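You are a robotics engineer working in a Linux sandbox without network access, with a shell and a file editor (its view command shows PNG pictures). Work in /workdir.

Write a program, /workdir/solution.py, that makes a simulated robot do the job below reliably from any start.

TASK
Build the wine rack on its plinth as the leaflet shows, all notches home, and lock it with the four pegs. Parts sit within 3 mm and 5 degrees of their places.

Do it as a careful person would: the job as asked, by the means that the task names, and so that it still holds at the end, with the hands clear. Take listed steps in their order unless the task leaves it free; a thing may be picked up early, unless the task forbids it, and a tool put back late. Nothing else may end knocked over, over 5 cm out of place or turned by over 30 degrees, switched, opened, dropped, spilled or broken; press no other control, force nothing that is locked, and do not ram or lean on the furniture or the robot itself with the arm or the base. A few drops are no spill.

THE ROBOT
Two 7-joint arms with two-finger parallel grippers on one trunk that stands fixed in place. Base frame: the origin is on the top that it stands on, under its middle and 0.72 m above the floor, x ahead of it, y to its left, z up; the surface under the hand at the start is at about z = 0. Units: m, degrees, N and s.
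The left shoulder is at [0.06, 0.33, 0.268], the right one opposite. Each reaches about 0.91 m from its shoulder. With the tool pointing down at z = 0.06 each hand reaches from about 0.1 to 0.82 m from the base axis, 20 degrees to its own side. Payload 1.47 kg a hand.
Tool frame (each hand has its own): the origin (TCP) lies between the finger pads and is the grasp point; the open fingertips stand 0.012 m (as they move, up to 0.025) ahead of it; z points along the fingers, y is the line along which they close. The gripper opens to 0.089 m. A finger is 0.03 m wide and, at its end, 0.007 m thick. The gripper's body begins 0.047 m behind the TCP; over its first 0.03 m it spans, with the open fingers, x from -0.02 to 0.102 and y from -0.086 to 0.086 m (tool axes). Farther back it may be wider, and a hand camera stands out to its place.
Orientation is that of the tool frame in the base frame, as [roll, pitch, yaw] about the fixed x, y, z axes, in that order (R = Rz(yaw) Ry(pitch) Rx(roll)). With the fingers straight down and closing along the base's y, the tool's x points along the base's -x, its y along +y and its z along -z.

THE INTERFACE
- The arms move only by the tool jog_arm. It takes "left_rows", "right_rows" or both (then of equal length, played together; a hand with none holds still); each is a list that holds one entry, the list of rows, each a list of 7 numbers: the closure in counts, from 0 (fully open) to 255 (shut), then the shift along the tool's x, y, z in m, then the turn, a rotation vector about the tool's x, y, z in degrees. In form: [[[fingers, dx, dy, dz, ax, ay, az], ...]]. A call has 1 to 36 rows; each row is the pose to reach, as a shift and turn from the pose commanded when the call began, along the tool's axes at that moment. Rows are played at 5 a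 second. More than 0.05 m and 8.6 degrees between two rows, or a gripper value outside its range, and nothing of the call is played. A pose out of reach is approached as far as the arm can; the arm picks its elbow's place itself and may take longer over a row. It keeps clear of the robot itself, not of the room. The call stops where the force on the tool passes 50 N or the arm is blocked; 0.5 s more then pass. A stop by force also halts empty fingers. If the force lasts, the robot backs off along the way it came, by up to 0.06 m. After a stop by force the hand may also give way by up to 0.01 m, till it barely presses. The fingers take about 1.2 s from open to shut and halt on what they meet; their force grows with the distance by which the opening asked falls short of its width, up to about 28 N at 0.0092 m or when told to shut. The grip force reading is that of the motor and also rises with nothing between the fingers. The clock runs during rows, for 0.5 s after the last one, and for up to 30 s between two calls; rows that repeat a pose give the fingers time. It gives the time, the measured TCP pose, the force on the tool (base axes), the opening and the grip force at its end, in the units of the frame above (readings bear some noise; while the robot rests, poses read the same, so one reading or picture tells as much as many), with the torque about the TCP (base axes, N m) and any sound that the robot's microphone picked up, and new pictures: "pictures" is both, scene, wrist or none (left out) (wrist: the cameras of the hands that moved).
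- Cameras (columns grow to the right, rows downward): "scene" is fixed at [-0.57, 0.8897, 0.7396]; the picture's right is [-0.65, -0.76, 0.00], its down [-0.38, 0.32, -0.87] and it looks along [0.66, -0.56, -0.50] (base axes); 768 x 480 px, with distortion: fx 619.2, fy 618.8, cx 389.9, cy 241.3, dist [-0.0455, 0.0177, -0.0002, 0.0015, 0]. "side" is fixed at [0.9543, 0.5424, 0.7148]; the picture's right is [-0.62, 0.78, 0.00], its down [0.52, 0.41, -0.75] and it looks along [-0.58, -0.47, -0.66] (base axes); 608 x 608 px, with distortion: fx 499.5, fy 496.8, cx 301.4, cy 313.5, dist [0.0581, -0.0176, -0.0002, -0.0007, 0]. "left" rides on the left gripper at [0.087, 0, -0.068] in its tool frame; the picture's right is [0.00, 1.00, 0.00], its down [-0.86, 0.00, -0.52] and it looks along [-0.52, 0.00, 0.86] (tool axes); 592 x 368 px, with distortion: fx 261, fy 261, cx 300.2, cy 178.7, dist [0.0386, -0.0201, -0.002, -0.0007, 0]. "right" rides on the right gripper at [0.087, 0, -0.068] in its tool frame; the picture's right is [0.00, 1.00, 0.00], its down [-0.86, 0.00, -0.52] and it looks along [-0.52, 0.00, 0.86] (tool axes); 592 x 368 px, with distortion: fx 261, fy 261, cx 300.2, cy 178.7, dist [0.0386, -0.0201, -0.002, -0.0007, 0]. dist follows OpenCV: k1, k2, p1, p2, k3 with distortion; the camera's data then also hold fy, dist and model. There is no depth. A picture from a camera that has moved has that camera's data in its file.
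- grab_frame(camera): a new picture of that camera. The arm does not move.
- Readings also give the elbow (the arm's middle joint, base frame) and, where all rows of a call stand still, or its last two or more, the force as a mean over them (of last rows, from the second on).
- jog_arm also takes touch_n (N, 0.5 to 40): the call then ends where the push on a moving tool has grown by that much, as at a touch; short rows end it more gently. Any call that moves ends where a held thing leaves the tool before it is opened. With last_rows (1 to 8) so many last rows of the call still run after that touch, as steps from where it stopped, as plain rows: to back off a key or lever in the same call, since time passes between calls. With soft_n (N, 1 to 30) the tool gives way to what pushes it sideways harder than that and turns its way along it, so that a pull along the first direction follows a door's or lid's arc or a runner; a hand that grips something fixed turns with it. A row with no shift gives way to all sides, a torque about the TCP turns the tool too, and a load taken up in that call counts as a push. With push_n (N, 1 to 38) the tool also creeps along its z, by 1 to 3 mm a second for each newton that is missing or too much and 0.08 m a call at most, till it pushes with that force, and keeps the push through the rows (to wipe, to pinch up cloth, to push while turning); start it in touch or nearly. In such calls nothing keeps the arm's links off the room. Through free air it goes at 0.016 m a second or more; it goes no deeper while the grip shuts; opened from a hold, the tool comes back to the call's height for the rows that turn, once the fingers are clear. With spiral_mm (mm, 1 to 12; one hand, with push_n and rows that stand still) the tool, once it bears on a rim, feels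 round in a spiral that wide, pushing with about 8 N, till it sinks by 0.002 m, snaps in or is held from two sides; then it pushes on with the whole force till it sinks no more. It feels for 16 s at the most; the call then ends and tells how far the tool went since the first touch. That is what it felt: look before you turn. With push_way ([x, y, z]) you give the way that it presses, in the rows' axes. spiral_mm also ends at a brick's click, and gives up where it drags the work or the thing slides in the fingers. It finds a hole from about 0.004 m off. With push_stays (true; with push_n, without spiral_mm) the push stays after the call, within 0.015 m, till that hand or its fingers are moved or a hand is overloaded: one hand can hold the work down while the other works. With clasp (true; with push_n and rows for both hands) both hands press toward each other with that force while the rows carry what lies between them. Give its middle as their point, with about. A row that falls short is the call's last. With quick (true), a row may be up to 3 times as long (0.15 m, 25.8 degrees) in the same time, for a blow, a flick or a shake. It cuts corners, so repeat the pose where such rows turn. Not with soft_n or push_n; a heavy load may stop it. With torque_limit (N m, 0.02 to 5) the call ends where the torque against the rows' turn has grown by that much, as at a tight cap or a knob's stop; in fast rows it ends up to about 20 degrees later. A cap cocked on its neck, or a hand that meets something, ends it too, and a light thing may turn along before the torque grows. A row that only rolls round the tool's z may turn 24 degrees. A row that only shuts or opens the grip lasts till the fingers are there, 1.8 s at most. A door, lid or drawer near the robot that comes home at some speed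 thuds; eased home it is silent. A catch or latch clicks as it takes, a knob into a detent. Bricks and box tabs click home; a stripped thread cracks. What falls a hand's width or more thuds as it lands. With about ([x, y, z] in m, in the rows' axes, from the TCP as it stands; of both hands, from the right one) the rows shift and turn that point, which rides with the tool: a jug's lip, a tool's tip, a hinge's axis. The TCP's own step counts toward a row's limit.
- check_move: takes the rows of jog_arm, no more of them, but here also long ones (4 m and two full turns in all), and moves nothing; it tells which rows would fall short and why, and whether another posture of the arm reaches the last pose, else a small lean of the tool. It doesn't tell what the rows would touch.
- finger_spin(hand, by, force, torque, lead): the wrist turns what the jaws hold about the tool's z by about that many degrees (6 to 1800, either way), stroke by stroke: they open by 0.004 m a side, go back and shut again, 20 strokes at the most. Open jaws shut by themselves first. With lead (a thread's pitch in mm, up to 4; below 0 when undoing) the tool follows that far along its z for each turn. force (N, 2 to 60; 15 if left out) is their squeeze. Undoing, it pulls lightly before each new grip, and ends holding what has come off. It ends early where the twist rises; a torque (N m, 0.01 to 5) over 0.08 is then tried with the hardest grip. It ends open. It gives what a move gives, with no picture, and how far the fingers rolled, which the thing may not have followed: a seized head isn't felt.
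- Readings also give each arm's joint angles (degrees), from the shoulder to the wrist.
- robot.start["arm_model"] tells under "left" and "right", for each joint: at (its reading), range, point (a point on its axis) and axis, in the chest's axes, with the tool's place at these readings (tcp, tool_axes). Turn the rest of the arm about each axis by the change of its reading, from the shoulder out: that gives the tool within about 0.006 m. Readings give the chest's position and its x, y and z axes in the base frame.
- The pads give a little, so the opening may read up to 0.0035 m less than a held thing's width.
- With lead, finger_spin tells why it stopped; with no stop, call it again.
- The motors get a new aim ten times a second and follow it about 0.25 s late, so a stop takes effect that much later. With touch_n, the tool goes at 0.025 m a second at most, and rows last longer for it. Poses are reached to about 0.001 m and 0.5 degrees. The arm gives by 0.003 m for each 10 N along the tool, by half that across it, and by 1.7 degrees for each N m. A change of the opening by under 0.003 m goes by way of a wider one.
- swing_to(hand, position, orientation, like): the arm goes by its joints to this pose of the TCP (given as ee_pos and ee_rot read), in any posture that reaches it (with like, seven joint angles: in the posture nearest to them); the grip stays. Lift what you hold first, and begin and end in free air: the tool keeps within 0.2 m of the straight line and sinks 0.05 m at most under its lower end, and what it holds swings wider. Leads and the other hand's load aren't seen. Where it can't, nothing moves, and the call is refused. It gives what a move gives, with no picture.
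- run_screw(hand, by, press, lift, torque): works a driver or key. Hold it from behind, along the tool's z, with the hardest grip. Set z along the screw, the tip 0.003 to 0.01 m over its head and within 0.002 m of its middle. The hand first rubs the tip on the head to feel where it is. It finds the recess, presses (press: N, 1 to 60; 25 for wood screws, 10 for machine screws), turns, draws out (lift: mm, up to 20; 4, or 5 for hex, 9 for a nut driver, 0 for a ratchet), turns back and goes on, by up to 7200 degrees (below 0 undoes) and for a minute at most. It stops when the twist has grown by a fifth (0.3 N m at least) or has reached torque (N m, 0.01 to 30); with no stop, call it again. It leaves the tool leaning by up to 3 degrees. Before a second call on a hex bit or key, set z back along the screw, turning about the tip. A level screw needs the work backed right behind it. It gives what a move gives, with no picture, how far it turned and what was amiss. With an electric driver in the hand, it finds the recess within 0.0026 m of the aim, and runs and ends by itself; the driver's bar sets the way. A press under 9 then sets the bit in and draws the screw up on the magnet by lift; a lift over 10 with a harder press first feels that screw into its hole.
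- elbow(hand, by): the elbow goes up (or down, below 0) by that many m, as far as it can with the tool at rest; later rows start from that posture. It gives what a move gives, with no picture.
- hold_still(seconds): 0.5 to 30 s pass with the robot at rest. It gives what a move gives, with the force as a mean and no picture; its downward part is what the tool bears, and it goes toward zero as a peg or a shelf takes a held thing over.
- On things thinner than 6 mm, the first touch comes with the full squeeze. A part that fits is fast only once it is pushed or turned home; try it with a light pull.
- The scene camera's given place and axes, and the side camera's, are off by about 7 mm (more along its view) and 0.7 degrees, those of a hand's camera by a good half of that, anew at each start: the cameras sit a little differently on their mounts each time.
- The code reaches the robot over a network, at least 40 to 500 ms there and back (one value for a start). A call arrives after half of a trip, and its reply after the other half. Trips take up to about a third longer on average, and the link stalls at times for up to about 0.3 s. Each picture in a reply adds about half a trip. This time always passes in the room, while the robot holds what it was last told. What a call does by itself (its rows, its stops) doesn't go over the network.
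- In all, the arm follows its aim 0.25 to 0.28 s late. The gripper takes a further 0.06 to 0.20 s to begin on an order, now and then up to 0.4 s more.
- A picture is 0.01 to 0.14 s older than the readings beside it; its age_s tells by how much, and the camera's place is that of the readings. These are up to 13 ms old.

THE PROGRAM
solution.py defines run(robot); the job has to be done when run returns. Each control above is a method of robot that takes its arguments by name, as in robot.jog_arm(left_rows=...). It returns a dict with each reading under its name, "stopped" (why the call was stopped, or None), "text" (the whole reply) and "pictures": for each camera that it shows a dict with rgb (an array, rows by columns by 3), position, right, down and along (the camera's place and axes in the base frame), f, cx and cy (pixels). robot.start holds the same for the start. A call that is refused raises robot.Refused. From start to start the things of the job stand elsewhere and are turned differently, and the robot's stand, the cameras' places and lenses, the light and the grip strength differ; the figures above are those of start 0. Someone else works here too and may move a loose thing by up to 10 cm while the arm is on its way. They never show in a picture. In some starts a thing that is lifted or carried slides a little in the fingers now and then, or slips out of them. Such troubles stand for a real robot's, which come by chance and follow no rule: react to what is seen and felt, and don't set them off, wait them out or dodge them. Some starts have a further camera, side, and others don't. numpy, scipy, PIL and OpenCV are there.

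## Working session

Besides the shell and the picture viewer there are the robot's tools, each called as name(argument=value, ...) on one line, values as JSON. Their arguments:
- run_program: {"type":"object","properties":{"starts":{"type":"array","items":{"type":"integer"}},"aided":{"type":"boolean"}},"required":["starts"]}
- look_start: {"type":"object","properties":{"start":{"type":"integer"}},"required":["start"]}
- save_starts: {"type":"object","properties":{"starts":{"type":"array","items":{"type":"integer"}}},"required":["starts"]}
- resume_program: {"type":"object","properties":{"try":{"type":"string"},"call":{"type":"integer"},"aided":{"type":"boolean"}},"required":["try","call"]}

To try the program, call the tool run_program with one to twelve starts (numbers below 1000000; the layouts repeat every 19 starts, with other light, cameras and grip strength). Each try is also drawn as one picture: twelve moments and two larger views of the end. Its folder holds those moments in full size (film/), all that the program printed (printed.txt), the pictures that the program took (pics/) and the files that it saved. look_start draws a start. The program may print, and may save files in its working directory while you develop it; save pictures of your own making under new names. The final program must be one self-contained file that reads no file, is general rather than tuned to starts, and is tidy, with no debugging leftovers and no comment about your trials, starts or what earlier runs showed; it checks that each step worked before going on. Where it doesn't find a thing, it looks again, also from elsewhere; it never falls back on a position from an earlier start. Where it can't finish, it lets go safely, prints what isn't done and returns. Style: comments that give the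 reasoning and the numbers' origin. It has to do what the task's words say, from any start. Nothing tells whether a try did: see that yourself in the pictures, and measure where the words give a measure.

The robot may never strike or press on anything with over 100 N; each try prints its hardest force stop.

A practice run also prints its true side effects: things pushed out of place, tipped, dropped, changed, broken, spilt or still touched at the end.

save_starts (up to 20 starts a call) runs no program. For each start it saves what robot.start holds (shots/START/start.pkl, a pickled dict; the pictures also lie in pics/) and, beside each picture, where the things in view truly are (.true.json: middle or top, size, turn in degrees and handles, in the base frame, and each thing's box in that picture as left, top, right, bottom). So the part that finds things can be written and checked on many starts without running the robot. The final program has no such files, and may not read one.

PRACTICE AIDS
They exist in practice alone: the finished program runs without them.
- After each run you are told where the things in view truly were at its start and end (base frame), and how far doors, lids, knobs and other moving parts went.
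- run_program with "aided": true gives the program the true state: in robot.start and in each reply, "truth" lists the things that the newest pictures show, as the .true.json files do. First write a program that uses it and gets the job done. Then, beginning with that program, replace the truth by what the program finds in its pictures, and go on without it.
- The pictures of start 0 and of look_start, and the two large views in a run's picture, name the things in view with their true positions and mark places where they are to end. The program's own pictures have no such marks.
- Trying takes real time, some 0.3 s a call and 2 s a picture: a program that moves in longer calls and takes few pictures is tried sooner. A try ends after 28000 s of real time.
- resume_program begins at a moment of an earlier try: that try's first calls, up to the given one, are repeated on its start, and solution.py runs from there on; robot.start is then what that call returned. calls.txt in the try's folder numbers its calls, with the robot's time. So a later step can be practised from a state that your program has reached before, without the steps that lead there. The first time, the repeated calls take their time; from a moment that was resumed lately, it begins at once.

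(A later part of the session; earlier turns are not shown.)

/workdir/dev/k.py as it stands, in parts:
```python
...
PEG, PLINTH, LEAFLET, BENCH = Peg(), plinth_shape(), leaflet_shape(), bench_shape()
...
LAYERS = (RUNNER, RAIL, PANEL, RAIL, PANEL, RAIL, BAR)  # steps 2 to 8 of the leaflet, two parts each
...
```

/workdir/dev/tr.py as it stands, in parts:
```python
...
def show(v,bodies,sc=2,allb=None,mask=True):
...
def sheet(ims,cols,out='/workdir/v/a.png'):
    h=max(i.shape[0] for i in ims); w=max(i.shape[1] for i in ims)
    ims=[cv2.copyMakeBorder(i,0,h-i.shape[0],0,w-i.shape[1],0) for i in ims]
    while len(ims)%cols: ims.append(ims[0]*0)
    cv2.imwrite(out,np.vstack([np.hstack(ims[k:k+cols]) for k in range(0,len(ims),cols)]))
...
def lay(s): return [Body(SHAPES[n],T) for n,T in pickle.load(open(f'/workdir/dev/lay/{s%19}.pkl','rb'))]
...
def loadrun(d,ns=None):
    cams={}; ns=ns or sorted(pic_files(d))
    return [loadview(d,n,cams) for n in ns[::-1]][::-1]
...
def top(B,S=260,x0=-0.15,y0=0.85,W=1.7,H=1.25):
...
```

```bash
cd /workdir && cat src/80_work.py dev/x_common.py dev/x_build.py dev/tr.py dev/plan_all.py; cut -c1-220 runs/010_start7/log.txt | tail -n +24
```

```text
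# ---------------------------------------------------------------- taking and putting

GIVE = 0.0003  # m by which the arm gives for each newton
RESTING = play(10, 10, 0.7, 0.5, 0.3, 4)  # a part whose height and lean are known, seen once more
IN_PADS = play(4, 0.7, 3, 1.2, 4, 0.7)  # the pads fix a part across its thickness, but it may slide between them
SEATED = play(0.5, 0.5, 0.5, 0.7, 0.2, 0.3)  # what the play in the notches allows
SHIFTED = play(4, 4, 0.7, 0.15, 0.15, 1.5)  # the plinth, which is loose


class Worker(Planner):
    """Takes things and puts them down or into the rack, checking each step."""

    def refit(self, body, views, weights, reach=6, home=None):
        """Fits a body to fresh views; if they don't bear it out, it is left as it was."""
        before = body.pose
        share, count = fit({body: (before if home is None else home, weights)}, views, self.visible(), reach)[body]
        self.note("  refit", body.shape.name, share, count, inverse(before) @ body.pose)
        if share < 0.42 or count < 15:
            body.pose = before
        return body.pose is not before and share >= 0.42 and count >= 15

    def take(self, pick):
        hand, body, grip = pick[:3]
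        self.note("take", hand, body, grip.cost, grip.before, grip.gap)
        self.step(hand, gap=grip.gap)
        self.go(hand, pick.approach[0], then=[*pick.approach, *pick.lift])
        weights = play(5, 5, 5, 5, 5, 1) if body.shape is PEG else RESTING
        views = [self.look(hand)]
        if not self.refit(body, views, weights, 9):
            raise Trouble("the %s is not where it was" % body)
        at = body.pose @ grip.before
        self.line(hand, at @ shift(z=-0.045), pace=0.02)
        views.append(self.look(hand))
        self.refit(body, views, weights)
        at = body.pose @ grip.before
        stopped = self.line(hand, at, pace=0.005, touch_n=5)
        self.note("  down", stopped, inverse(at) @ self.tool(hand), self.force(hand))
        if apart(at, self.tool(hand))[0] > 0.003:
            self.line(hand, at @ shift(z=-pick.back))
            raise Trouble("the fingers met something on the way to the %s" % body)
        self.step(hand, gap=0, rest=2)
        self.note("  shut", self.gap(hand), self.last[hand + "_grip_force"], inverse(at) @ self.tool(hand), self.force(hand))
        self.held[hand] = body, inverse(grip.after) if body.shape is not PEG else inverse(self.tool(hand)) @ body.pose
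        stopped = self.slide(hand, pick.rise, pace=0.015)
        self.note("  lift", stopped, self.gap(hand), self.force(hand))
        self.check_load(hand, self.look(hand))

    def check_load(self, hand, view):
        """Measures how the thing sits in the hand."""
        body = self.held[hand][0]
        if self.gap(hand) < 0.004:
            raise Trouble("the %s hand is empty" % hand)
        if not self.refit(body, [view], play(2, 2, 2, 4, 4, 1) if body.shape is PEG else IN_PADS, 9):
            raise Trouble("the %s is not seen in the hand" % body.shape.name)
        self.held[hand] = body, inverse(view.tool) @ body.pose

    def seat(self, layer, slot, views):
        """Where a part has to go: into the plinth's groove, or into the notches of the two parts under it."""
        plinth = self.all(PLINTH)[0]
        if not self.refit(plinth, views, SHIFTED, home=flat(*plinth.pose[:2, 3], 0, yaw_of(plinth.pose))):
            raise Trouble("the rack is not where it was")
        target = plinth.pose @ slot
        if layer == 0:
            return target
        joints = []
        for part in self.built[layer - 1]:
            self.refit(part, views, SEATED, 4, plinth.pose @ part.slot)
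            span = RAIL_SPAN if part.shape is RAIL else SIDE_SPAN
            notches = apply(part.pose, [(s * span, 0, part.shape.high[2] - 2 * NOTCH_DEPTH) for s in (-1, 1)])
            joints.append(min(notches, key=lambda notch: np.linalg.norm(notch - target[:3, 3])))
        along = (joints[1] - joints[0]) * np.sign((joints[1] - joints[0]) @ target[:3, 0])
        return flat(*np.mean(joints, 0)[:2], target[2, 3], math.degrees(math.atan2(along[1], along[0])))

    def fit_in(self, hand, layer, put):
        body, plinth = self.held[hand][0], self.all(PLINTH)[0]
        slot, entry = inverse(plinth.pose) @ put.target, 2 * NOTCH_DEPTH if layer else PLINTH_TOP - GROOVE_FLOOR
        self.go(hand, put.postures[0], then=put.postures)
        views = []
        for _ in range(4):
            view = self.look(hand)
            self.check_load(hand, view)
            target = self.seat(layer, slot, [view])
            ready = shift(z=entry + 0.004) @ target
            self.note("  off", inverse(ready) @ body.pose)
            ends = np.array([(s * body.shape.high[0], 0, 0) for s in (-1, 1)])
            if np.linalg.norm((apply(ready, ends) - apply(body.pose, ends)) * (1, 1, 0.3), axis=1).max() < 0.0005:
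                break
            self.step(hand, inverse(view.tool) @ ready @ inverse(self.held[hand][1]), pace=0.01, rest=1)
        start = self.tool(hand)
        stopped = self.slide(hand, -(entry + 0.008) * Z, pace=0.002, touch_n=10)
        self.note("  in", stopped, inverse(target) @ self.tool(hand) @ self.held[hand][1], self.force(hand), np.array(self.last[hand + "_ft_torque"]), self.last["text"][:200].replace("\n", " "))
        self.step(hand, rest=2)
        self.note("  rest", inverse(target) @ self.tool(hand) @ self.held[hand][1], self.force(hand))
        self.slide(hand, GIVE * max(self.force(hand)[2] - 1, 0) * Z)
        self.note("  eased", inverse(target) @ self.tool(hand) @ self.held[hand][1], self.force(hand))
        self.step(hand, gap=put.gap, rest=2)
        self.held[hand] = None
        body.base, body.slot = plinth, slot
        body.pose = target
        self.built[layer].append(body)
        self.step(hand, shift(z=-0.06), pace=0.015)
        view = self.look(hand)
        self.refit(body, [view], play(2, 2, 3, 2, 3, 1))
        self.note("  placed", inverse(slot) @ body.on_base)
        body.pose = target

    def build(self):
        self.built = [[] for _ in LAYERS]
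        plinth = self.all(PLINTH)[0]
        for layer, shape in enumerate(LAYERS):
            while len(self.built[layer]) < 2:
                slots = [s for s in layer_slots(layer) if all(apart(s, b.slot)[0] > 0.01 for b in self.built[layer])]
                targets = [plinth.pose @ slot @ turn(Z, yaw) for slot in slots for yaw in (0, 180)]
                plan = self.plan_move([b for b in self.all(shape) if b.base is None], targets, 0.05)
                if plan is None:
                    raise Trouble("no way to bring a %s to its place" % shape.name)
                self.take(plan[0])
                self.fit_in(plan[0].hand, layer, plan[1])

import pickle,time,os,traceback
def desc(T):
    e=Rotation.from_matrix(T[:3,:3]).as_euler('xyz',degrees=True); return '(%.1f %.1f %.1f | %.2f %.2f %.2f)'%(*T[:3,3]*1000,*e)
LOG=open('log.txt','w',buffering=1)
def fmt(x):
    if isinstance(x,np.ndarray): return desc(x) if x.shape==(4,4) else np.array2string(x,precision=4,suppress_small=True)
    if isinstance(x,(float,np.floating)): return '%.3f'%x
    if isinstance(x,(tuple,list)): return '['+' '.join(fmt(a) for a in x)+']'
    return str(x)
class Counted:
    def __init__(s,r,n=0):
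        s.r=r; s.n=n; s.Refused=r.Refused; s.start=dict(r.start)
        if 'arm_model' not in s.start: s.start['arm_model']=pickle.load(open('/workdir/shots/0/start.pkl','rb'))['arm_model']
    def __getattr__(s,name):
        if name.startswith('__'): raise AttributeError(name)
        f=getattr(s.r,name)
        def call(**kw):
            s.n+=1; return f(**kw)
        return call
def note(self,*w): LOG.write('%6.1f #%d %s\n'%(self.last['clock'],self.robot.n,' '.join(fmt(x) for x in w)))
Watcher.note=note
_trouble=Trouble.__init__
def _tinit(self,*a): LOG.write('       TROUBLE %s\n'%a); _trouble(self,*a)
Trouble.__init__=_tinit
os.makedirs('views',exist_ok=True)
_look=Watcher.look
def look(self,hand):
    v=_look(self,hand); v.n=self.robot.n; v.hand=hand
    d={k:x for k,x in v.__dict__.items() if k not in('camera','smooth','_cells','clear')}; d['clear']=np.packbits(v.clear)
    c=v.camera; d['cam']=(c.error,c.table,c.mount); d['bodies']=[(b.shape.name,b.pose) for b in self.bodies if b.shape.colour]
    d['held']={h:x and (self.bodies.index(x[0]),x[1]) for h,x in self.held.items()}
    pickle.dump(d,open('views/%03d.pkl'%v.n,'wb')); return v
Watcher.look=look
def run(robot):
    w=Worker(Counted(robot)); t=time.process_time()
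    try:
        w.survey(); w.build()
    except Trouble as e: print('TROUBLE',e)
    print(len(w.views),w.last['clock'],round(time.process_time()-t))
# dev: truth bodies and logs
import json,glob,pickle,sys,numpy as np
sys.path.insert(0,'/workdir/dev')
import k
from k import *
SH={'dark top bar':BAR,'notched runner':RUNNER,'rack plinth':PLINTH,'scalloped rail':RAIL,'side panel':PANEL}
def things(s):
    seen={}
    for f in glob.glob(f'/workdir/shots/{s%19}/pics/*.true.json'):
        for t in json.load(open(f))['things']: seen[(t['name'],tuple(t['centre']))]=t
    return list(seen.values())
def truth(s):
    tr=things(s); out=[]
    for t in tr:
        if t['name'] in SH:
            sh=SH[t['name']]; c=t['centre']; out.append(Body(sh,flat(c[0],c[1],c[2]-t['size'][2]/2,t['yaw'])))
    p=np.array([t['centre'] for t in tr if t['name']=='side panel']).mean(0); famB=[t['yaw'] for t in tr if t['name']=='side panel'][0]!=0
    T=flat(p[0],p[1],0,180*famB)@shift(-0.469,0.365,0)
    out+=[Body(BENCH,T@flat(0.336,-0.05,0,-90)),Body(LEAFLET,T@flat(0.526,0.3335,0,-90)),Body(BLOCK,T@flat(0.213,-0.05,0,90)),
      Body(HOLDERS[0],T@flat(0.329,0.34,0,0)),Body(HOLDERS[1],T@flat(0.279,-0.365,0,0)),Body(HOLDERS[2],T@flat(0.469,-0.365,0,90))]
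    return out
class Fake:
    Refused=RuntimeError
    def __init__(s,start): s.start=start
def mover(s,cls=None): return (cls or Mover)(Fake(pickle.load(open(f'/workdir/shots/{s%19}/start.pkl','rb'))))
def load(s,files=None):
    m=mover(s); cams={h:Camera() for h in HANDS}; views=[]
    for f in files or [f'/workdir/runs/006_start{s}/log.pkl']:
      for l in pickle.load(open(f,'rb')):
        h,r,p=l[:3]; m.last=r; n=len(m.arm_balls[h][1])
        v=View(p,cams[h],m.tool(h),m.gap(h),np.vstack([m.fixed,m.balls_now(other(h)),m.balls_now(h)[:n-6]])); v.hand=h; v.tag=l[3] if len(l)>3 else ''; v.rgb=p['rgb']; views.append(v)
    for h in HANDS:
        vs=[v for v in views if v.hand==h]
        if vs: cams[h].learn_table(vs)
    return m,cams,views
def show(v,bodies,sc=2,allb=None,mask=True):
    im=cv2.resize(v.rgb[...,::-1] if hasattr(v,'rgb') else (v.smooth>>8).astype(np.uint8)[...,::-1],None,fx=sc,fy=sc,interpolation=cv2.INTER_CUBIC)
    if mask:
        cs=cv2.findContours(cv2.resize(v.clear,None,fx=sc,fy=sc,interpolation=0),cv2.RETR_LIST,cv2.CHAIN_APPROX_NONE)[0]; cv2.drawContours(im,cs,-1,(255,100,0),1)
    for b in bodies:
        o=Outline(v,b,allb or bodies)
        if len(o.marks)<1: continue
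        o.measure(3); w,sure=o.wanted(np.zeros(12),0.7)
        for p,s_ in zip(v.project(o.marks[:,:3],b.pose)[0],sure):
            cv2.circle(im,tuple(int(x) for x in ((p+0.5)*sc-0.5)*16),12 if sc<3 else 20,(0,255,0) if s_>0.5 else (255,0,255),-1,cv2.LINE_AA,4)
    return im
def sheet(ims,cols,out='/workdir/v/a.png'):
    h=max(i.shape[0] for i in ims); w=max(i.shape[1] for i in ims)
    ims=[cv2.copyMakeBorder(i,0,h-i.shape[0],0,w-i.shape[1],0) for i in ims]
    while len(ims)%cols: ims.append(ims[0]*0)
    cv2.imwrite(out,np.vstack([np.hstack(ims[k:k+cols]) for k in range(0,len(ims),cols)]))
def desc(T):
    e=Rotation.from_matrix(T[:3,:3]).as_euler('xyz',degrees=True); return '(%.1f %.1f %.1f | %.2f %.2f %.2f)'%(*T[:3,3]*1000,*e)
def orth(v,T,ur,vr,s=4,grid=10,gain=1.0,gam=1.0):
    U,V=np.meshgrid(np.arange(ur[0],ur[1],1/s),np.arange(vr[1],vr[0],-1/s))
    q=v.project(np.stack([U,V,0*U],-1)/1000,T)[0].astype(np.float32)
    im=cv2.remap((v.rgb if hasattr(v,'rgb') else (v.smooth>>8).astype(np.uint8))[...,::-1].copy(),q[...,0],q[...,1],cv2.INTER_CUBIC)
    im=np.clip(255*(im/255.*gain)**gam,0,255).astype(np.uint8); ov=im.copy()
    for a in range(int(np.ceil(ur[0]/grid))*grid,ur[1],grid):
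        x=int(round((a-ur[0])*s));cv2.line(ov,(x,0),(x,9999),(255,255,0),1);cv2.putText(im,str(a),(x+2,10),0,0.35,(255,255,255),1)
    for a in range(int(np.ceil(vr[0]/grid))*grid,vr[1],grid):
        y=int(round((vr[1]-a)*s));cv2.line(ov,(0,y),(9999,y),(255,255,0),1);cv2.putText(im,str(a),(2,y-2),0,0.35,(255,255,255),1)
    return cv2.addWeighted(im,0.8,ov,0.2,0)
def load0():
    m,cams,views=load(0,['runs/006_start0/log.pkl','runs/003_start0/log.pkl','runs/004_start0/log.pkl']); B=truth(0)
    P,E=pickle.load(open('/workdir/dev/fit0.pkl','rb'))
    for b,(n,T) in zip(B,P): b.pose=T
    for h in HANDS: cams[h].error=E[h]
    return m,cams,views,B
def edge_errors(pairs,shapes,far=0.3):
    # pairs: (view, bodies)
    acc={}
    for v,B in pairs:
        for b in B:
            if b.shape not in shapes: continue
            o=Outline(v,b,B)
            if len(o.marks)<4: continue
            o.measure(3); w,sure=o.wanted(np.zeros(12),1.5)
            for mk,r,wi,si in zip(o.marks,o.rows,w,sure):
                if np.linalg.norm(apply(b.pose,mk[:3])-v.eye)>far or si<0.4: continue
                p=mk[:3].copy(); d=mk[3:6]; sg=np.where(p<0,-1,1); sg[2]=1
                p=p*sg; d=d*sg; ax=np.argmax(abs(d))
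                key=(b.shape.name,'xyz'[ax] if abs(d[ax])>0.999 else 'o',*[(int(round(p[i]*1e3)) if i!=ax else -1) if abs(d[ax])>0.999 else int(round(p[i]*100))*10 for i in range(3)])
                acc.setdefault(key,[]).append(np.r_[r[:3]*sg/1000,wi])
    for key in sorted(acc):
        A=np.array(acc[key])
        if len(A)<12: continue
        N=A[:,:3].T@A[:,:3]+np.eye(3)*0.02*len(A); x=np.linalg.solve(N,A[:,:3].T@A[:,3])
        print(key,len(A),x.round(2),'rms %.2f'%np.std(A[:,3]-A[:,:3]@x))
SHAPES={s.name:s for s in list(KIT)+[BENCH]}
def lay(s): return [Body(SHAPES[n],T) for n,T in pickle.load(open(f'/workdir/dev/lay/{s%19}.pkl','rb'))]
import functools,os
@functools.lru_cache
def pic_files(d):
    ns=sorted(int(os.path.basename(f)[:-4]) for f in glob.glob(d+'/views/*.pkl'))
    fs=sorted((f for f in glob.glob(d+'/pics/*.png') if not os.path.basename(f).startswith('000')),key=lambda f:int(os.path.basename(f).split('_')[0]))
    return dict(zip(ns[::-1],fs[::-1]))
def loadview(d,n,cams=None):
    import os
    x=pickle.load(open(f'{d}/views/{n:03d}.pkl','rb')); v=View.__new__(View); v.__dict__.update(x)
    f=pic_files(d)[n]; v.rgb=cv2.imread(f)[...,::-1].copy()
    v.smooth=cv2.GaussianBlur(v.rgb.astype(np.uint16)*256,(0,0),0.7); v._cells=None
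    v.clear=np.unpackbits(x['clear'])[:v.rgb.shape[0]*v.rgb.shape[1]].reshape(v.rgb.shape[:2])
    if cams is not None and v.hand in cams: v.camera=cams[v.hand]
    else:
        v.camera=Camera(); v.camera.error,v.camera.table,m=x['cam']; v.camera.given=[m]; v.camera.known=True
        if cams is not None: cams[v.hand]=v.camera
    v.B=[Body(SHAPES[n_],T) for n_,T in x['bodies']]
    return v
def loadrun(d,ns=None):
    cams={}; ns=ns or sorted(pic_files(d))
    return [loadview(d,n,cams) for n in ns[::-1]][::-1]
def crop(v,p,half=40,sc=4,bodies=(),allb=None):
    im=show(v,bodies,sc,allb,mask=False); c=v.project(np.array([p]))[0][0]*sc
    im=cv2.getRectSubPix(im,(2*half*sc,2*half*sc),tuple(map(float,c))); cv2.putText(im,'#%s'%getattr(v,'n',''),(4,14),0,0.5,(0,255,255),1); return im

def top(B,S=260,x0=-0.15,y0=0.85,W=1.7,H=1.25):
    im=np.full((int(H*S),int(W*S),3),255,np.uint8)
    px=lambda p:np.c_[(y0-p[:,1])*S,(H+x0-p[:,0])*S]
    col={'yellow':(40,190,230),'red':(40,60,200),'brown':(40,60,90),'grey':(150,150,150),'white':(230,210,190),'table':(215,230,240)}
    for b in sorted(B,key=lambda b:(b.shape is not BENCH,b.shape.colour!='grey',b.shape is not PLINTH,b.shape is PEG)):
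        for i,c in enumerate(apply(b.pose,box_corners(b.shape.boxes))):
            cc=col[b.shape.colour] if b.shape is not PEG else (255,0,0)
            if b.shape is BENCH and i: cc=(120,200,120)
            if b.shape is BENCH and i==3: continue
            cv2.fillConvexPoly(im,cv2.convexHull((px(c)*16).astype(np.int32)),cc,cv2.LINE_AA,4)
    for y in (.33,-.33):
        c=tuple(px(np.array([[.06,y]]))[0].astype(int).tolist()); cv2.circle(im,c,int(.055*S),(0,0,0),-1); cv2.circle(im,c,int(.71*S),(0,0,0),1)
    cv2.circle(im,tuple(px(np.array([[0,0.]]))[0].astype(int).tolist()),int(.06*S),(0,0,0),-1)
    return im
import sys,time; sys.path.insert(0,'dev')
from tr import *
def gd(g):
    T=g.before; return 'c%.1f'%g.cost
for s in map(int,sys.argv[1:]):
    w=mover(s,Planner); w.bodies=lay(s); pl=w.all(PLINTH)[0]; t=time.time(); out=[]
    for layer in range(8):
        shape=PEG if layer==7 else LAYERS[layer]
        slots=[shift(z=PEG_RELEASE)@x for x in PEG_SLOTS] if layer==7 else layer_slots(layer)
        while slots:
            loose=[b for b in w.all(shape) if b.base is None]
            turns=range(0,360,30) if layer==7 else (0,180)
            r=w.plan_move(loose,[pl.pose@x@turn(Z,a) for x in slots for a in turns],0.045,worst=14)
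            if r:
                pick,put=r; b=pick.body; out.append('%s%s%.0f'%(shape.name[0] if shape is not PANEL else 'P',pick.hand[0].upper(),pick.grip.cost))
                i=np.argmin([np.linalg.norm((pl.pose@x-put.target)[:3,3]) for x in slots])
            else:
                best=[next((g.cost for h,bb,g in w.picks([b]) if w.plan_pick(h,bb,g)),-1) for b in loose]
                b=loose[int(np.argmax(best))]; out.append('[%s FAIL %s]'%(b,'%.0f'%max(best))); i=0
            b.base=pl; b.on_base=slots.pop(i)
    print(s,'%.0fs'%(time.time()-t),' '.join(out),flush=True)
  58.9 #35 found peg at (0.778, -0.026, 0.007) 0.730 0.674 369
 101.4 #49 take left runner at (0.729, 0.456, 0.018) 1.500 (0.0 0.0 35.1 | 180.00 0.00 180.00) 0.030
 112.1 #52   refit runner 0.774 74 (-0.3 0.5 -0.0 | 0.07 -0.08 -0.13)
 113.5 #54   refit runner 0.740 147 (0.2 0.1 -0.4 | 0.16 -0.10 0.05)
 116.4 #55   down None (0.2 1.0 -0.1 | 0.10 0.06 0.23) [-0.9 -0.1  0.8]
 118.3 #56   shut 0.014 27.400 (0.2 0.9 0.3 | 0.10 0.06 0.23) [ 0.5 -0.9  0.4]
 120.0 #57   lift None 0.014 [ 0.6 -0.7 -0.8]
 120.0 #58   refit runner 0.648 40 (0.0 0.3 -0.3 | -0.06 0.38 -0.09)
 122.8 #60   refit runner 0.682 41 (-0.2 0.0 1.0 | 0.14 -0.12 0.07)
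 122.8 #60   refit plinth 0.755 26 (-0.9 0.0 0.7 | 0.06 -0.01 0.01)
 122.8 #60   off (-0.5 -0.4 39.3 | 0.32 0.20 -0.12)
 124.9 #62   refit runner 0.685 40 (0.1 0.0 -0.0 | -0.08 -0.16 0.05)
 124.9 #62   refit plinth 0.792 17 (0.1 -0.0 0.0 | -0.00 0.00 0.06)
 124.9 #62   off (0.8 -0.2 0.2 | -0.20 -0.15 -0.11)
 126.4 #64   refit runner 0.716 41 (0.1 0.0 -0.1 | 0.06 -0.04 0.00)
 126.4 #64   refit plinth 0.774 17 (0.6 -0.1 -0.0 | 0.00 -0.01 -0.38)
 126.4 #64   off (1.2 -0.1 -0.2 | -0.15 -0.23 0.28)
 127.9 #66   refit runner 0.720 40 (-0.0 -0.0 0.1 | 0.04 0.04 -0.00)
 127.9 #66   refit plinth 0.768 17 (-0.2 0.1 0.0 | -0.00 0.00 0.20)
 127.9 #66   off (-1.0 0.5 -0.2 | 0.19 0.47 0.09)
 131.7 #68   in None (-0.3 -0.1 -2.3 | -0.09 -0.09 0.12) [-2.7  1.2  4.3] [-0.04  0.04 -0.02] clock: 131.7 left_ee_pos: [0.5047, 0.2889, 0.0461] left_ee_rot: [-179.8, 0.2, 2.1] left_wrist_force: [-2.7, 1.2, 4.3] left_ft_
 133.0 #69   rest (-0.3 -0.1 -2.3 | -0.09 -0.09 0.12) [-2.7  0.4  5.7]
 133.9 #70   eased (-0.3 -0.1 -2.3 | -0.09 -0.09 0.12) [-1.8  0.6  2.3]
 137.1 #73   refit runner 0.661 74 (0.1 -0.2 -1.3 | -0.46 -0.24 0.05)
 137.1 #73   placed (0.1 -0.2 -1.3 | -0.46 -0.24 0.05)
 137.1 #73 take left runner at (0.824, 0.255, 0.014) 3.698 (10.2 -0.0 39.0 | 180.00 -24.00 180.00) 0.030
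 141.1 #76   refit runner 0.759 76 (-0.4 0.2 0.1 | 0.10 -0.03 0.34)
 142.5 #78   refit runner 0.738 151 (0.2 0.1 -0.3 | 0.22 -0.04 0.00)
 145.5 #79   down None (-0.4 -0.3 -1.3 | 0.20 0.16 -0.17) [ 0.   0.  -0.7]
 147.4 #80   shut 0.014 27.600 (-0.6 0.3 -1.1 | 0.24 0.16 -0.26) [ 0.8  0.  -0.5]
 148.9 #81   lift None 0.014 [-0.1  0.1 -1.7]
 148.9 #82   refit runner 0.805 36 (-0.7 0.2 -0.3 | 0.08 0.02 -0.26)
 155.6 #86   refit runner 0.737 36 (-0.1 0.2 -0.4 | -0.11 0.90 0.17)
 155.6 #86   refit plinth 0.804 34 (2.2 0.1 -0.5 | 0.01 0.01 0.18)
 155.6 #86   off (-1.3 -1.6 38.2 | -0.05 1.20 -0.13)
 157.7 #88   refit runner 0.706 39 (-0.8 0.0 -2.2 | -0.00 0.81 0.01)
 157.7 #88   refit plinth 0.826 23 (-0.2 -0.3 0.5 | -0.01 -0.01 -0.06)
 157.7 #88   off (-1.0 0.4 -1.4 | -0.01 0.75 -0.08)
 159.2 #90   refit runner 0.678 41 (0.0 0.1 0.1 | -0.01 0.33 0.10)
 159.2 #90   refit plinth 0.800 21 (0.3 -0.1 -0.0 | 0.00 0.01 0.02)
 159.2 #90   off (0.1 -1.0 -0.5 | -0.21 0.17 0.07)
 160.6 #92   refit runner 0.703 41 (-0.1 0.1 -0.1 | 0.25 -0.14 0.03)
 160.6 #92   refit plinth 0.819 23 (-0.2 0.3 0.0 | -0.00 -0.01 -0.03)
 160.6 #92   off (-0.1 0.6 -0.5 | 0.50 0.17 0.13)
 164.4 #94   in None (0.6 -0.2 -1.6 | 0.03 -0.08 -0.09) [0.3 0.4 3.4] [0.01 0.24 0.  ] clock: 164.4 left_ee_pos: [0.526, -0.0054, 0.0548] left_ee_rot: [-179.8, -22.0, -178.1] left_wrist_force: [0.3, 0.4, 3.4] left_ft_tor
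 165.7 #95   rest (0.5 -0.2 -1.7 | 0.03 -0.08 -0.09) [-0.2 -1.1  3.6]
 166.6 #96   eased (0.5 -0.1 -1.6 | -0.16 -0.18 -0.02) [ 0.  -1.8  1.7]
 169.8 #99   refit runner 0.732 76 (-0.1 -0.1 -2.4 | 0.28 -1.11 0.08)
 169.8 #99   placed (-0.1 -0.1 -2.4 | 0.28 -1.11 0.08)
 169.8 #99 take left rail at (0.466, -0.240, 0.027) 1.579 (0.0 0.0 30.1 | 180.00 0.00 0.00) 0.030
 180.9 #103   refit rail 0.808 102 (-0.1 -0.3 0.0 | 0.24 0.04 -0.02)
 182.3 #105   refit rail 0.792 181 (-0.2 0.3 0.1 | 0.20 -0.01 0.01)
 185.2 #106   down None (-0.8 1.3 -1.0 | -0.20 0.05 0.02) [ 0.7  0.4 -0.4]
 187.1 #107   shut 0.014 27.500 (-1.0 0.4 -0.7 | -0.10 0.05 0.02) [-2.9 -0.3  0.2]
 188.8 #108   lift None 0.014 [-0.8  0.7 -1.3]
 188.8 #109   refit rail 0.826 20 (0.2 -0.1 -1.1 | 0.37 0.57 -0.07)
 192.1 #111   refit rail 0.780 20 (-0.8 0.0 -0.5 | 0.14 0.30 0.11)
 192.1 #111   refit plinth 0.698 43 (-0.0 -0.1 -0.2 | 0.02 -0.04 0.08)
 192.1 #111   refit runner 0.000 0 (-0.0 0.0 0.0 | -0.00 0.00 -0.00)
 192.1 #111   refit runner 0.543 13 (0.2 -0.0 -0.2 | -0.02 -0.04 0.02)
 192.1 #111   off (-1.4 -0.1 24.3 | 0.82 0.63 -0.05)
 194.1 #113   refit rail 0.785 20 (0.2 -0.0 0.0 | 0.05 -0.08 -0.01)
 194.1 #113   refit plinth 0.729 33 (-0.7 -0.1 0.4 | -0.01 0.05 -0.04)
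 194.1 #113   refit runner 0.000 0 (-0.0 0.0 -0.0 | 0.00 0.00 -0.00)
 194.1 #113   refit runner 0.454 7 (-0.0 0.0 -0.0 | -0.03 -0.00 0.02)
 194.1 #113   off (0.5 -0.3 0.2 | -0.05 0.24 -0.05)
 195.6 #115   refit rail 0.784 20 (-0.0 0.0 -0.0 | -0.00 -0.01 -0.01)
 195.6 #115   refit plinth 0.675 34 (0.3 0.0 -0.0 | 0.01 0.01 0.02)
 195.6 #115   refit runner 0.000 0 (0.0 0.0 -0.0 | 0.00 0.00 -0.00)
 195.6 #115   refit runner 0.420 7 (0.0 -0.0 -0.0 | -0.00 -0.00 0.03)
 195.6 #115   off (0.1 -0.2 0.2 | -0.05 0.23 -0.08)
 197.9 #117   refit rail 0.785 20 (0.0 0.0 0.1 | 0.02 0.04 0.01)
 197.9 #117   refit plinth 0.747 31 (-1.0 0.2 -0.1 | -0.02 -0.00 -0.01)
 197.9 #117   refit runner 0.000 0 (0.0 0.0 -0.0 | 0.00 0.00 0.00)
 197.9 #117   refit runner 0.436 5 (0.0 -0.0 -0.0 | 0.01 0.00 0.01)
 197.9 #117   off (2.0 0.7 0.1 | 0.12 -0.21 -0.02)
 202.9 #119   in None (-1.2 -1.2 -3.4 | -0.03 0.42 0.07) [-2.5  0.4  1.4] [-0.23  0.06 -0.15] clock: 202.9 left_ee_pos: [0.5754, 0.1428, 0.0523] left_ee_rot: [179.4, -0.4, 92.2] left_wrist_force: [-2.5, 0.4, 1.4] left_ft
 204.2 #120   rest (-1.2 -1.2 -3.4 | -0.03 0.42 0.07) [-0.9 -0.1  1.5]
 205.1 #121   eased (-1.2 -1.2 -3.4 | -0.03 0.42 0.07) [-2.2 -0.1  0.6]
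 208.3 #124   refit rail 0.755 98 (0.1 -1.3 -2.6 | 0.22 -0.04 -0.09)
 208.3 #124   placed (0.1 -1.3 -2.6 | 0.22 -0.05 -0.09)
 208.3 #124 take right rail at (0.508, -0.240, 0.027) 1.579 (0.0 0.0 30.1 | 180.00 0.00 0.00) 0.030
 215.9 #127   refit rail 0.754 98 (-0.2 -0.5 0.1 | 0.13 -0.05 -0.03)
 217.4 #129   refit rail 0.777 168 (0.2 -0.2 0.3 | 0.08 -0.01 0.00)
 220.3 #130   down None (-0.8 1.9 -0.7 | -0.08 -0.00 -0.05) [-0.7  0.1  0.2]
 222.2 #131   shut 0.014 28.000 (-0.5 0.1 0.0 | 0.22 -0.10 -0.15) [-2.8  1.2 -0.4]
 223.9 #132   lift None 0.014 [-0.2 -0.5 -0.5]
 223.9 #133   refit rail 0.795 20 (-0.1 -0.1 0.0 | 0.11 0.44 -0.10)
 232.7 #137   refit rail 0.749 18 (-1.4 -0.0 0.5 | 0.14 1.39 0.06)
 232.7 #137   refit plinth 0.585 111 (-1.9 0.2 -1.3 | 0.00 0.14 0.13)
 232.7 #137   refit runner 0.000 0 (0.0 -0.0 -0.0 | 0.00 0.00 -0.00)
 232.7 #137   refit runner 0.000 0 (0.0 -0.0 0.0 | -0.00 0.00 0.00)
 232.7 #137   off (-4.0 0.1 28.1 | 0.10 1.80 -0.11)
 234.6 #139   refit rail 0.760 18 (0.1 0.0 0.6 | -0.11 0.44 0.02)
 234.6 #139   refit plinth 0.550 69 (0.8 0.1 -0.3 | 0.02 -0.02 -0.02)
 234.6 #139   refit runner 0.000 0 (-0.0 -0.0 -0.0 | 0.00 0.00 0.00)
 234.6 #139   refit runner 0.000 0 (0.0 -0.0 0.0 | -0.00 0.00 0.00)
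 234.6 #139   off (1.4 0.3 0.4 | 0.10 0.53 -0.16)
 236.1 #141   refit rail 0.759 17 (0.1 -0.0 -0.3 | -0.10 -0.13 -0.11)
 236.1 #141   refit plinth 0.570 70 (1.3 0.1 -0.1 | 0.01 0.02 0.01)
 236.1 #141   refit runner 0.000 0 (0.0 -0.0 -0.0 | -0.00 0.00 0.00)
 236.1 #141   refit runner 0.000 0 (-0.0 -0.0 0.0 | -0.00 0.00 0.00)
 236.1 #141   off (1.2 0.3 0.4 | -0.25 0.10 -0.04)
 237.7 #143   refit rail 0.757 18 (0.0 0.0 0.1 | -0.05 0.02 -0.02)
 237.7 #143   refit plinth 0.585 70 (0.1 -0.3 -0.2 | -0.01 0.02 -0.03)
 237.7 #143   refit runner 0.000 0 (-0.0 -0.0 -0.0 | -0.00 0.00 0.00)
 237.7 #143   refit runner 0.000 0 (0.0 -0.0 0.0 | -0.00 0.00 0.00)
 237.7 #143   off (-0.0 0.3 -0.2 | -0.06 -0.28 -0.05)
 242.0 #145   in stopped in row 11 (right hand): the force on the tool changed by as much as was asked; the commanded pose now lies on the row's line, as far along as the tool got (-0.0 -0.5 11.0 | 0.19 0.17 -0.20) [ 0.8
 243.3 #146   rest (-0.0 -0.5 11.0 | 0.09 0.17 -0.20) [ 1.  -0.4 -0.3]
 244.2 #147   eased (-0.1 -0.5 11.0 | 0.09 0.17 -0.10) [-0.2 -1.2  0. ]
 247.5 #150   refit rail 0.601 93 (1.6 -0.5 7.1 | -0.11 -1.34 -0.20)
 247.5 #150   placed (1.7 -0.5 7.1 | -0.08 -1.16 -0.20)
 247.5 #150 take left side panel at (0.430, 0.543, 0.058) 0.909 (0.0 0.0 98.1 | 180.00 0.00 180.00) 0.030
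 252.6 #153   refit side panel 0.758 74 (-0.3 0.3 -0.1 | 0.01 -0.11 0.07)
 254.0 #155   refit side panel 0.730 146 (0.4 0.0 -0.3 | 0.02 -0.19 0.01)
 256.9 #156   down None (0.3 -1.0 -1.1 | -0.01 0.15 0.01) [ 0.5  0.1 -0.5]
 258.8 #157   shut 0.014 27.900 (0.3 -0.8 -1.3 | -0.11 0.15 0.01) [ 0.5  0.  -0.6]
 261.5 #158   lift None 0.014 [ 0.2  0.  -1.4]
 261.5 #159   refit side panel 0.713 27 (1.5 0.1 -0.3 | -0.04 -0.60 0.02)
 268.1 #163   refit side panel 0.723 26 (0.1 0.0 0.1 | -0.06 -0.11 0.05)
 268.1 #163   refit plinth 0.332 216 (-1.0 0.8 1.7 | 0.15 -0.25 0.16)
       TROUBLE the rack is not where it was
```

```bash
cd /workdir && cat > /tmp/a.py <<'E'
import sys; sys.path.insert(0,'/workdir/dev')
from tr import *
V=loadrun('runs/010_start7',[66,73,117,124,143,150])
sheet([show(v,[b for b in v.B if b.shape in LAYERS+(PLINTH,)],1.5 if 0 else 1,v.B) for v in V],2)
E
rm -f v/a.png; python3 /tmp/a.py; ls runs/010_start7; ls runs/010_start7/film
```

```text
calls.txt
film
film.png
log.txt
pics
printed.txt
solution.py
views
00_0s.png
01_18s.png
02_29s.png
03_50s.png
04_83s.png
05_99s.png
06_123s.png
07_141s.png
08_167s.png
09_203s.png
10_230s.png
11_268s.png
```

View /workdir/v/a.png

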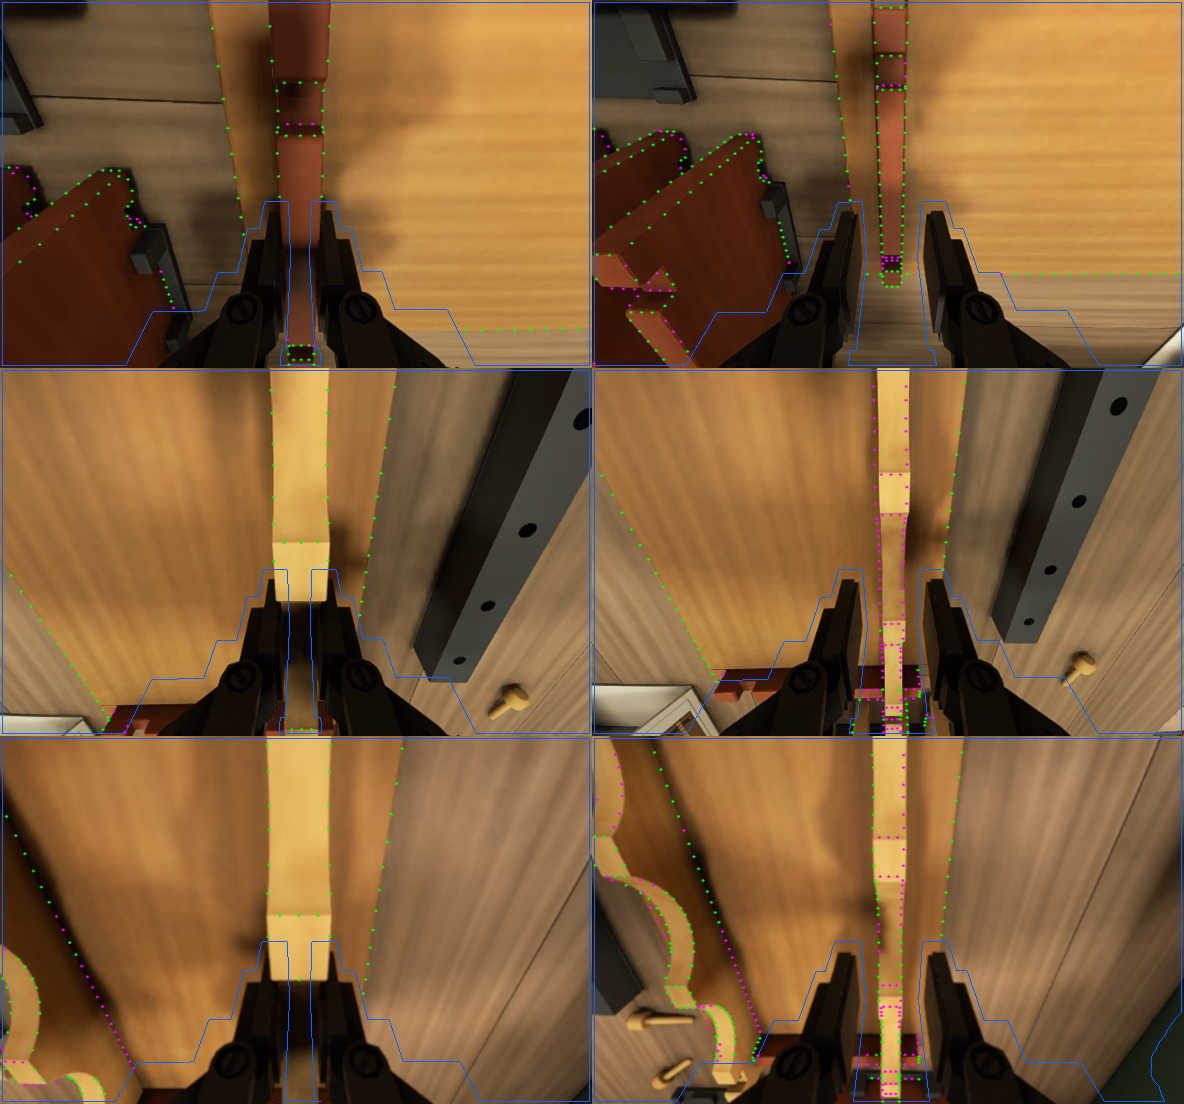

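```bash
cd /workdir && head -3 runs/010_start0/calls.txt | cut -c1-250; tail -3 runs/010_start0/calls.txt | cut -c1-250; grep '#145' runs/010_start7/log.txt | cut -c1-420; ls -l --time-style=full-iso runs/010_start7/solution.py runs/010_start7/log.txt runs/010_start7/views/0{01,02,03,04,05,35,49,52}.pkl runs/010_start7/views/163.pkl 2>/dev/null; cat runs/010_start7/printed.txt; cat dev/build.sh; free -m
```

```text
1 1.5 s jog_arm
2 3.1 s jog_arm
3 4.3 s swing_to
72 160.6 s grab_frame
73 163.8 s jog_arm
74 166.1 s swing_to
 242.0 #145   in stopped in row 11 (right hand): the force on the tool changed by as much as was asked; the commanded pose now lies on the row's line, as far along as the tool got (-0.0 -0.5 11.0 | 0.19 0.17 -0.20) [ 0.8 -0.2  1.4] [ 0.01 -0.03 -0.12] clock: 242.0 left_ee_pos: [0.422, 0.3938, 0.3923] left_ee_rot: [179.9, 0.1, 110.1] left_wrist_force: [0.1, -0.7, -1.5] left_ft_torque: [-0.01, -0.01, 0.03] left_finger_
-rw-r--r-- 1 agent agent 10882 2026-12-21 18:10:57.463778087 +0000 runs/010_start7/log.txt
-rw-r--r-- 1 agent agent 89882 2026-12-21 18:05:41.032542747 +0000 runs/010_start7/solution.py
-rw-r--r-- 1 agent agent 28336 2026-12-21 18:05:47.582885438 +0000 runs/010_start7/views/004.pkl
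-rw-r--r-- 1 agent agent 28582 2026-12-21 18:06:43.416631037 +0000 runs/010_start7/views/035.pkl
-rw-r--r-- 1 agent agent 32615 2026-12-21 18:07:29.385409205 +0000 runs/010_start7/views/049.pkl
-rw-r--r-- 1 agent agent 32615 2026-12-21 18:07:42.561308799 +0000 runs/010_start7/views/052.pkl
-rw-r--r-- 1 agent agent 32778 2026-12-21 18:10:57.376344379 +0000 runs/010_start7/views/163.pkl
TROUBLE the rack is not where it was
58 268.1 29
#!/bin/bash
# build.sh extra.py -> solution.py = src/*.py + extra ; dev/k.py = src only
cd /workdir; cat src/[0-8]*.py > dev/k.py; cat dev/k.py "$@" > solution.py
               total        used        free      shared  buff/cache   available
Mem:            3987         266        3824          13          40        3720
Swap:              0           0           0
```

```bash
cd /workdir && cat > /tmp/a.py <<'E'
import sys; sys.path.insert(0,'/workdir/dev')
from tr import *
ims=[]
for s in range(19):
    im=top(lay(s),S=190); cv2.putText(im,str(s),(4,18),0,0.6,(0,0,0),2); ims.append(im)
sheet(ims,5)
E
rm -f v/a.png; python3 /tmp/a.py
```

```text
(no output)
```

View /workdir/v/a.png

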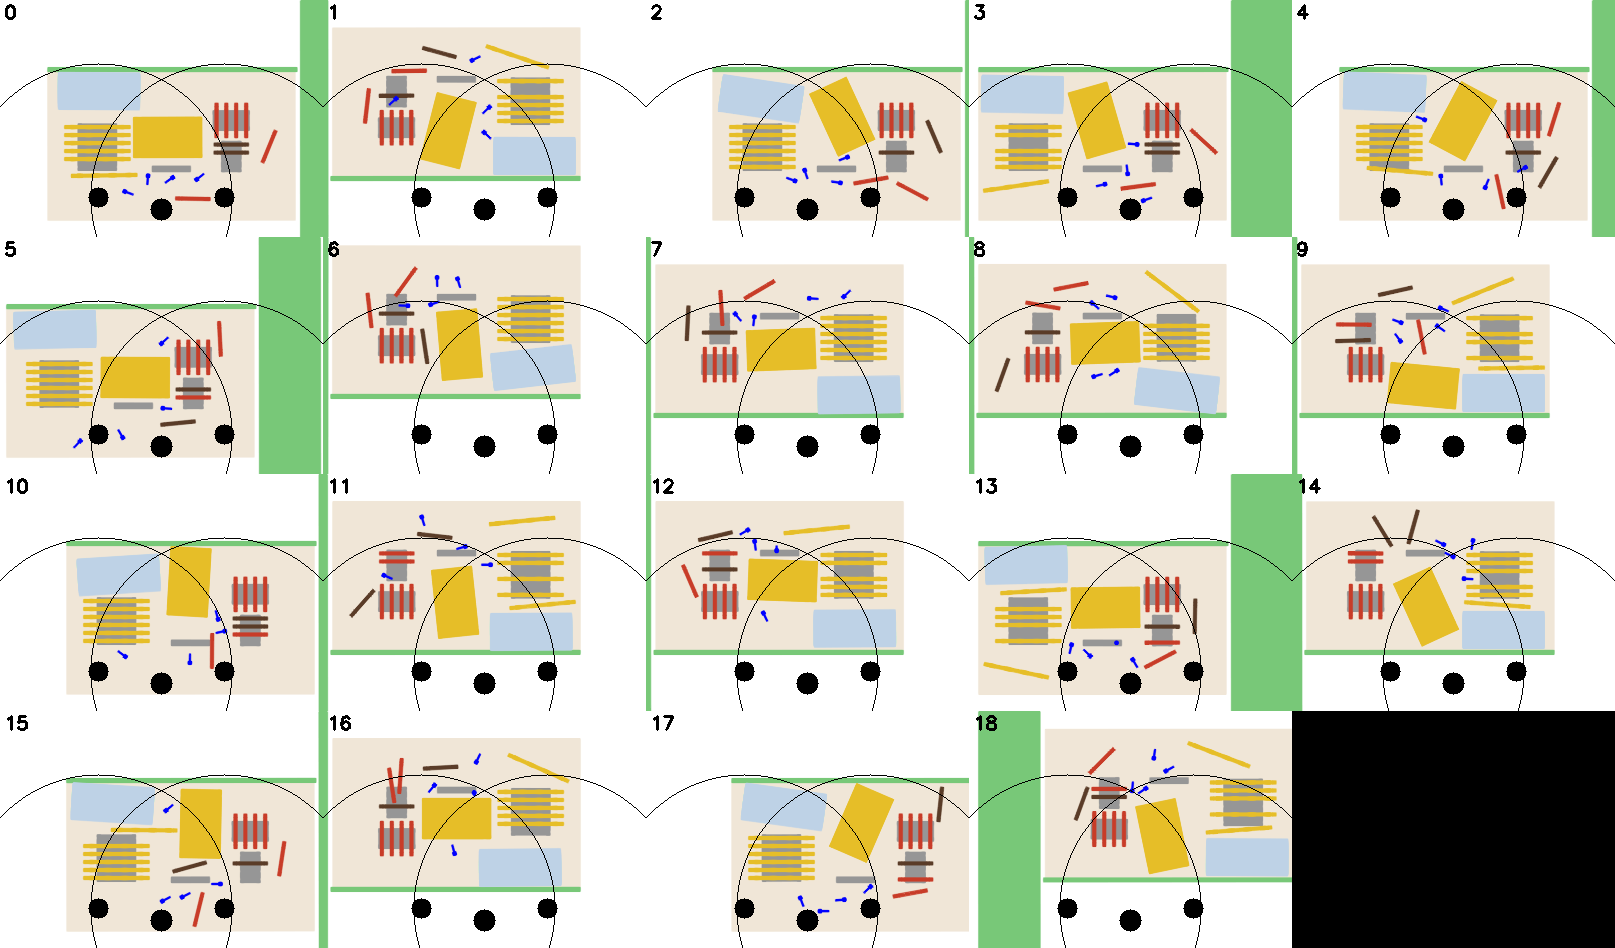

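```bash
cd /workdir && for d in runs/008_* runs/009_*; do echo $d $(stat -c %y $d/solution.py | cut -c12-19) $(stat -c %y $d/log.txt | cut -c12-19) $(stat -c %y $d/film.png | cut -c12-19) $(wc -l < $d/calls.txt); done; du -sh runs; df -h /workdir | tail -1
```

```text
runs/008_start0 17:25:40 17:28:04 00:00:00 49
runs/008_start1 17:25:38 17:27:53 00:00:00 50
runs/008_start2 17:26:14 17:28:25 00:00:00 46
runs/008_start3 17:26:44 17:28:47 00:00:00 51
runs/008_start4 17:26:17 17:28:28 00:00:00 44
runs/008_start5 17:26:14 17:28:25 00:00:00 50
runs/008_start6 17:25:38 17:27:56 00:00:00 48
runs/008_start7 17:26:14 17:28:25 00:00:00 49
runs/008_start8 17:25:38 17:27:53 00:00:00 49
runs/008_start9 17:26:47 17:28:41 00:00:00 49
runs/009_start10 17:29:50 17:31:57 00:00:00 50
runs/009_start11 17:30:18 17:33:20 00:00:00 83
runs/009_start12 17:29:58 17:31:53 00:00:00 50
runs/009_start13 17:29:54 17:31:58 00:00:00 49
runs/009_start14 17:30:19 17:32:19 00:00:00 51
runs/009_start15 17:30:35 17:32:27 00:00:00 52
runs/009_start16 17:29:52 17:31:48 00:00:00 50
runs/009_start17 17:30:20 17:32:19 00:00:00 50
runs/009_start18 17:30:13 17:32:03 00:00:00 51
569M	runs
/dev/vda        252G  2.2G   79G   3% /
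```

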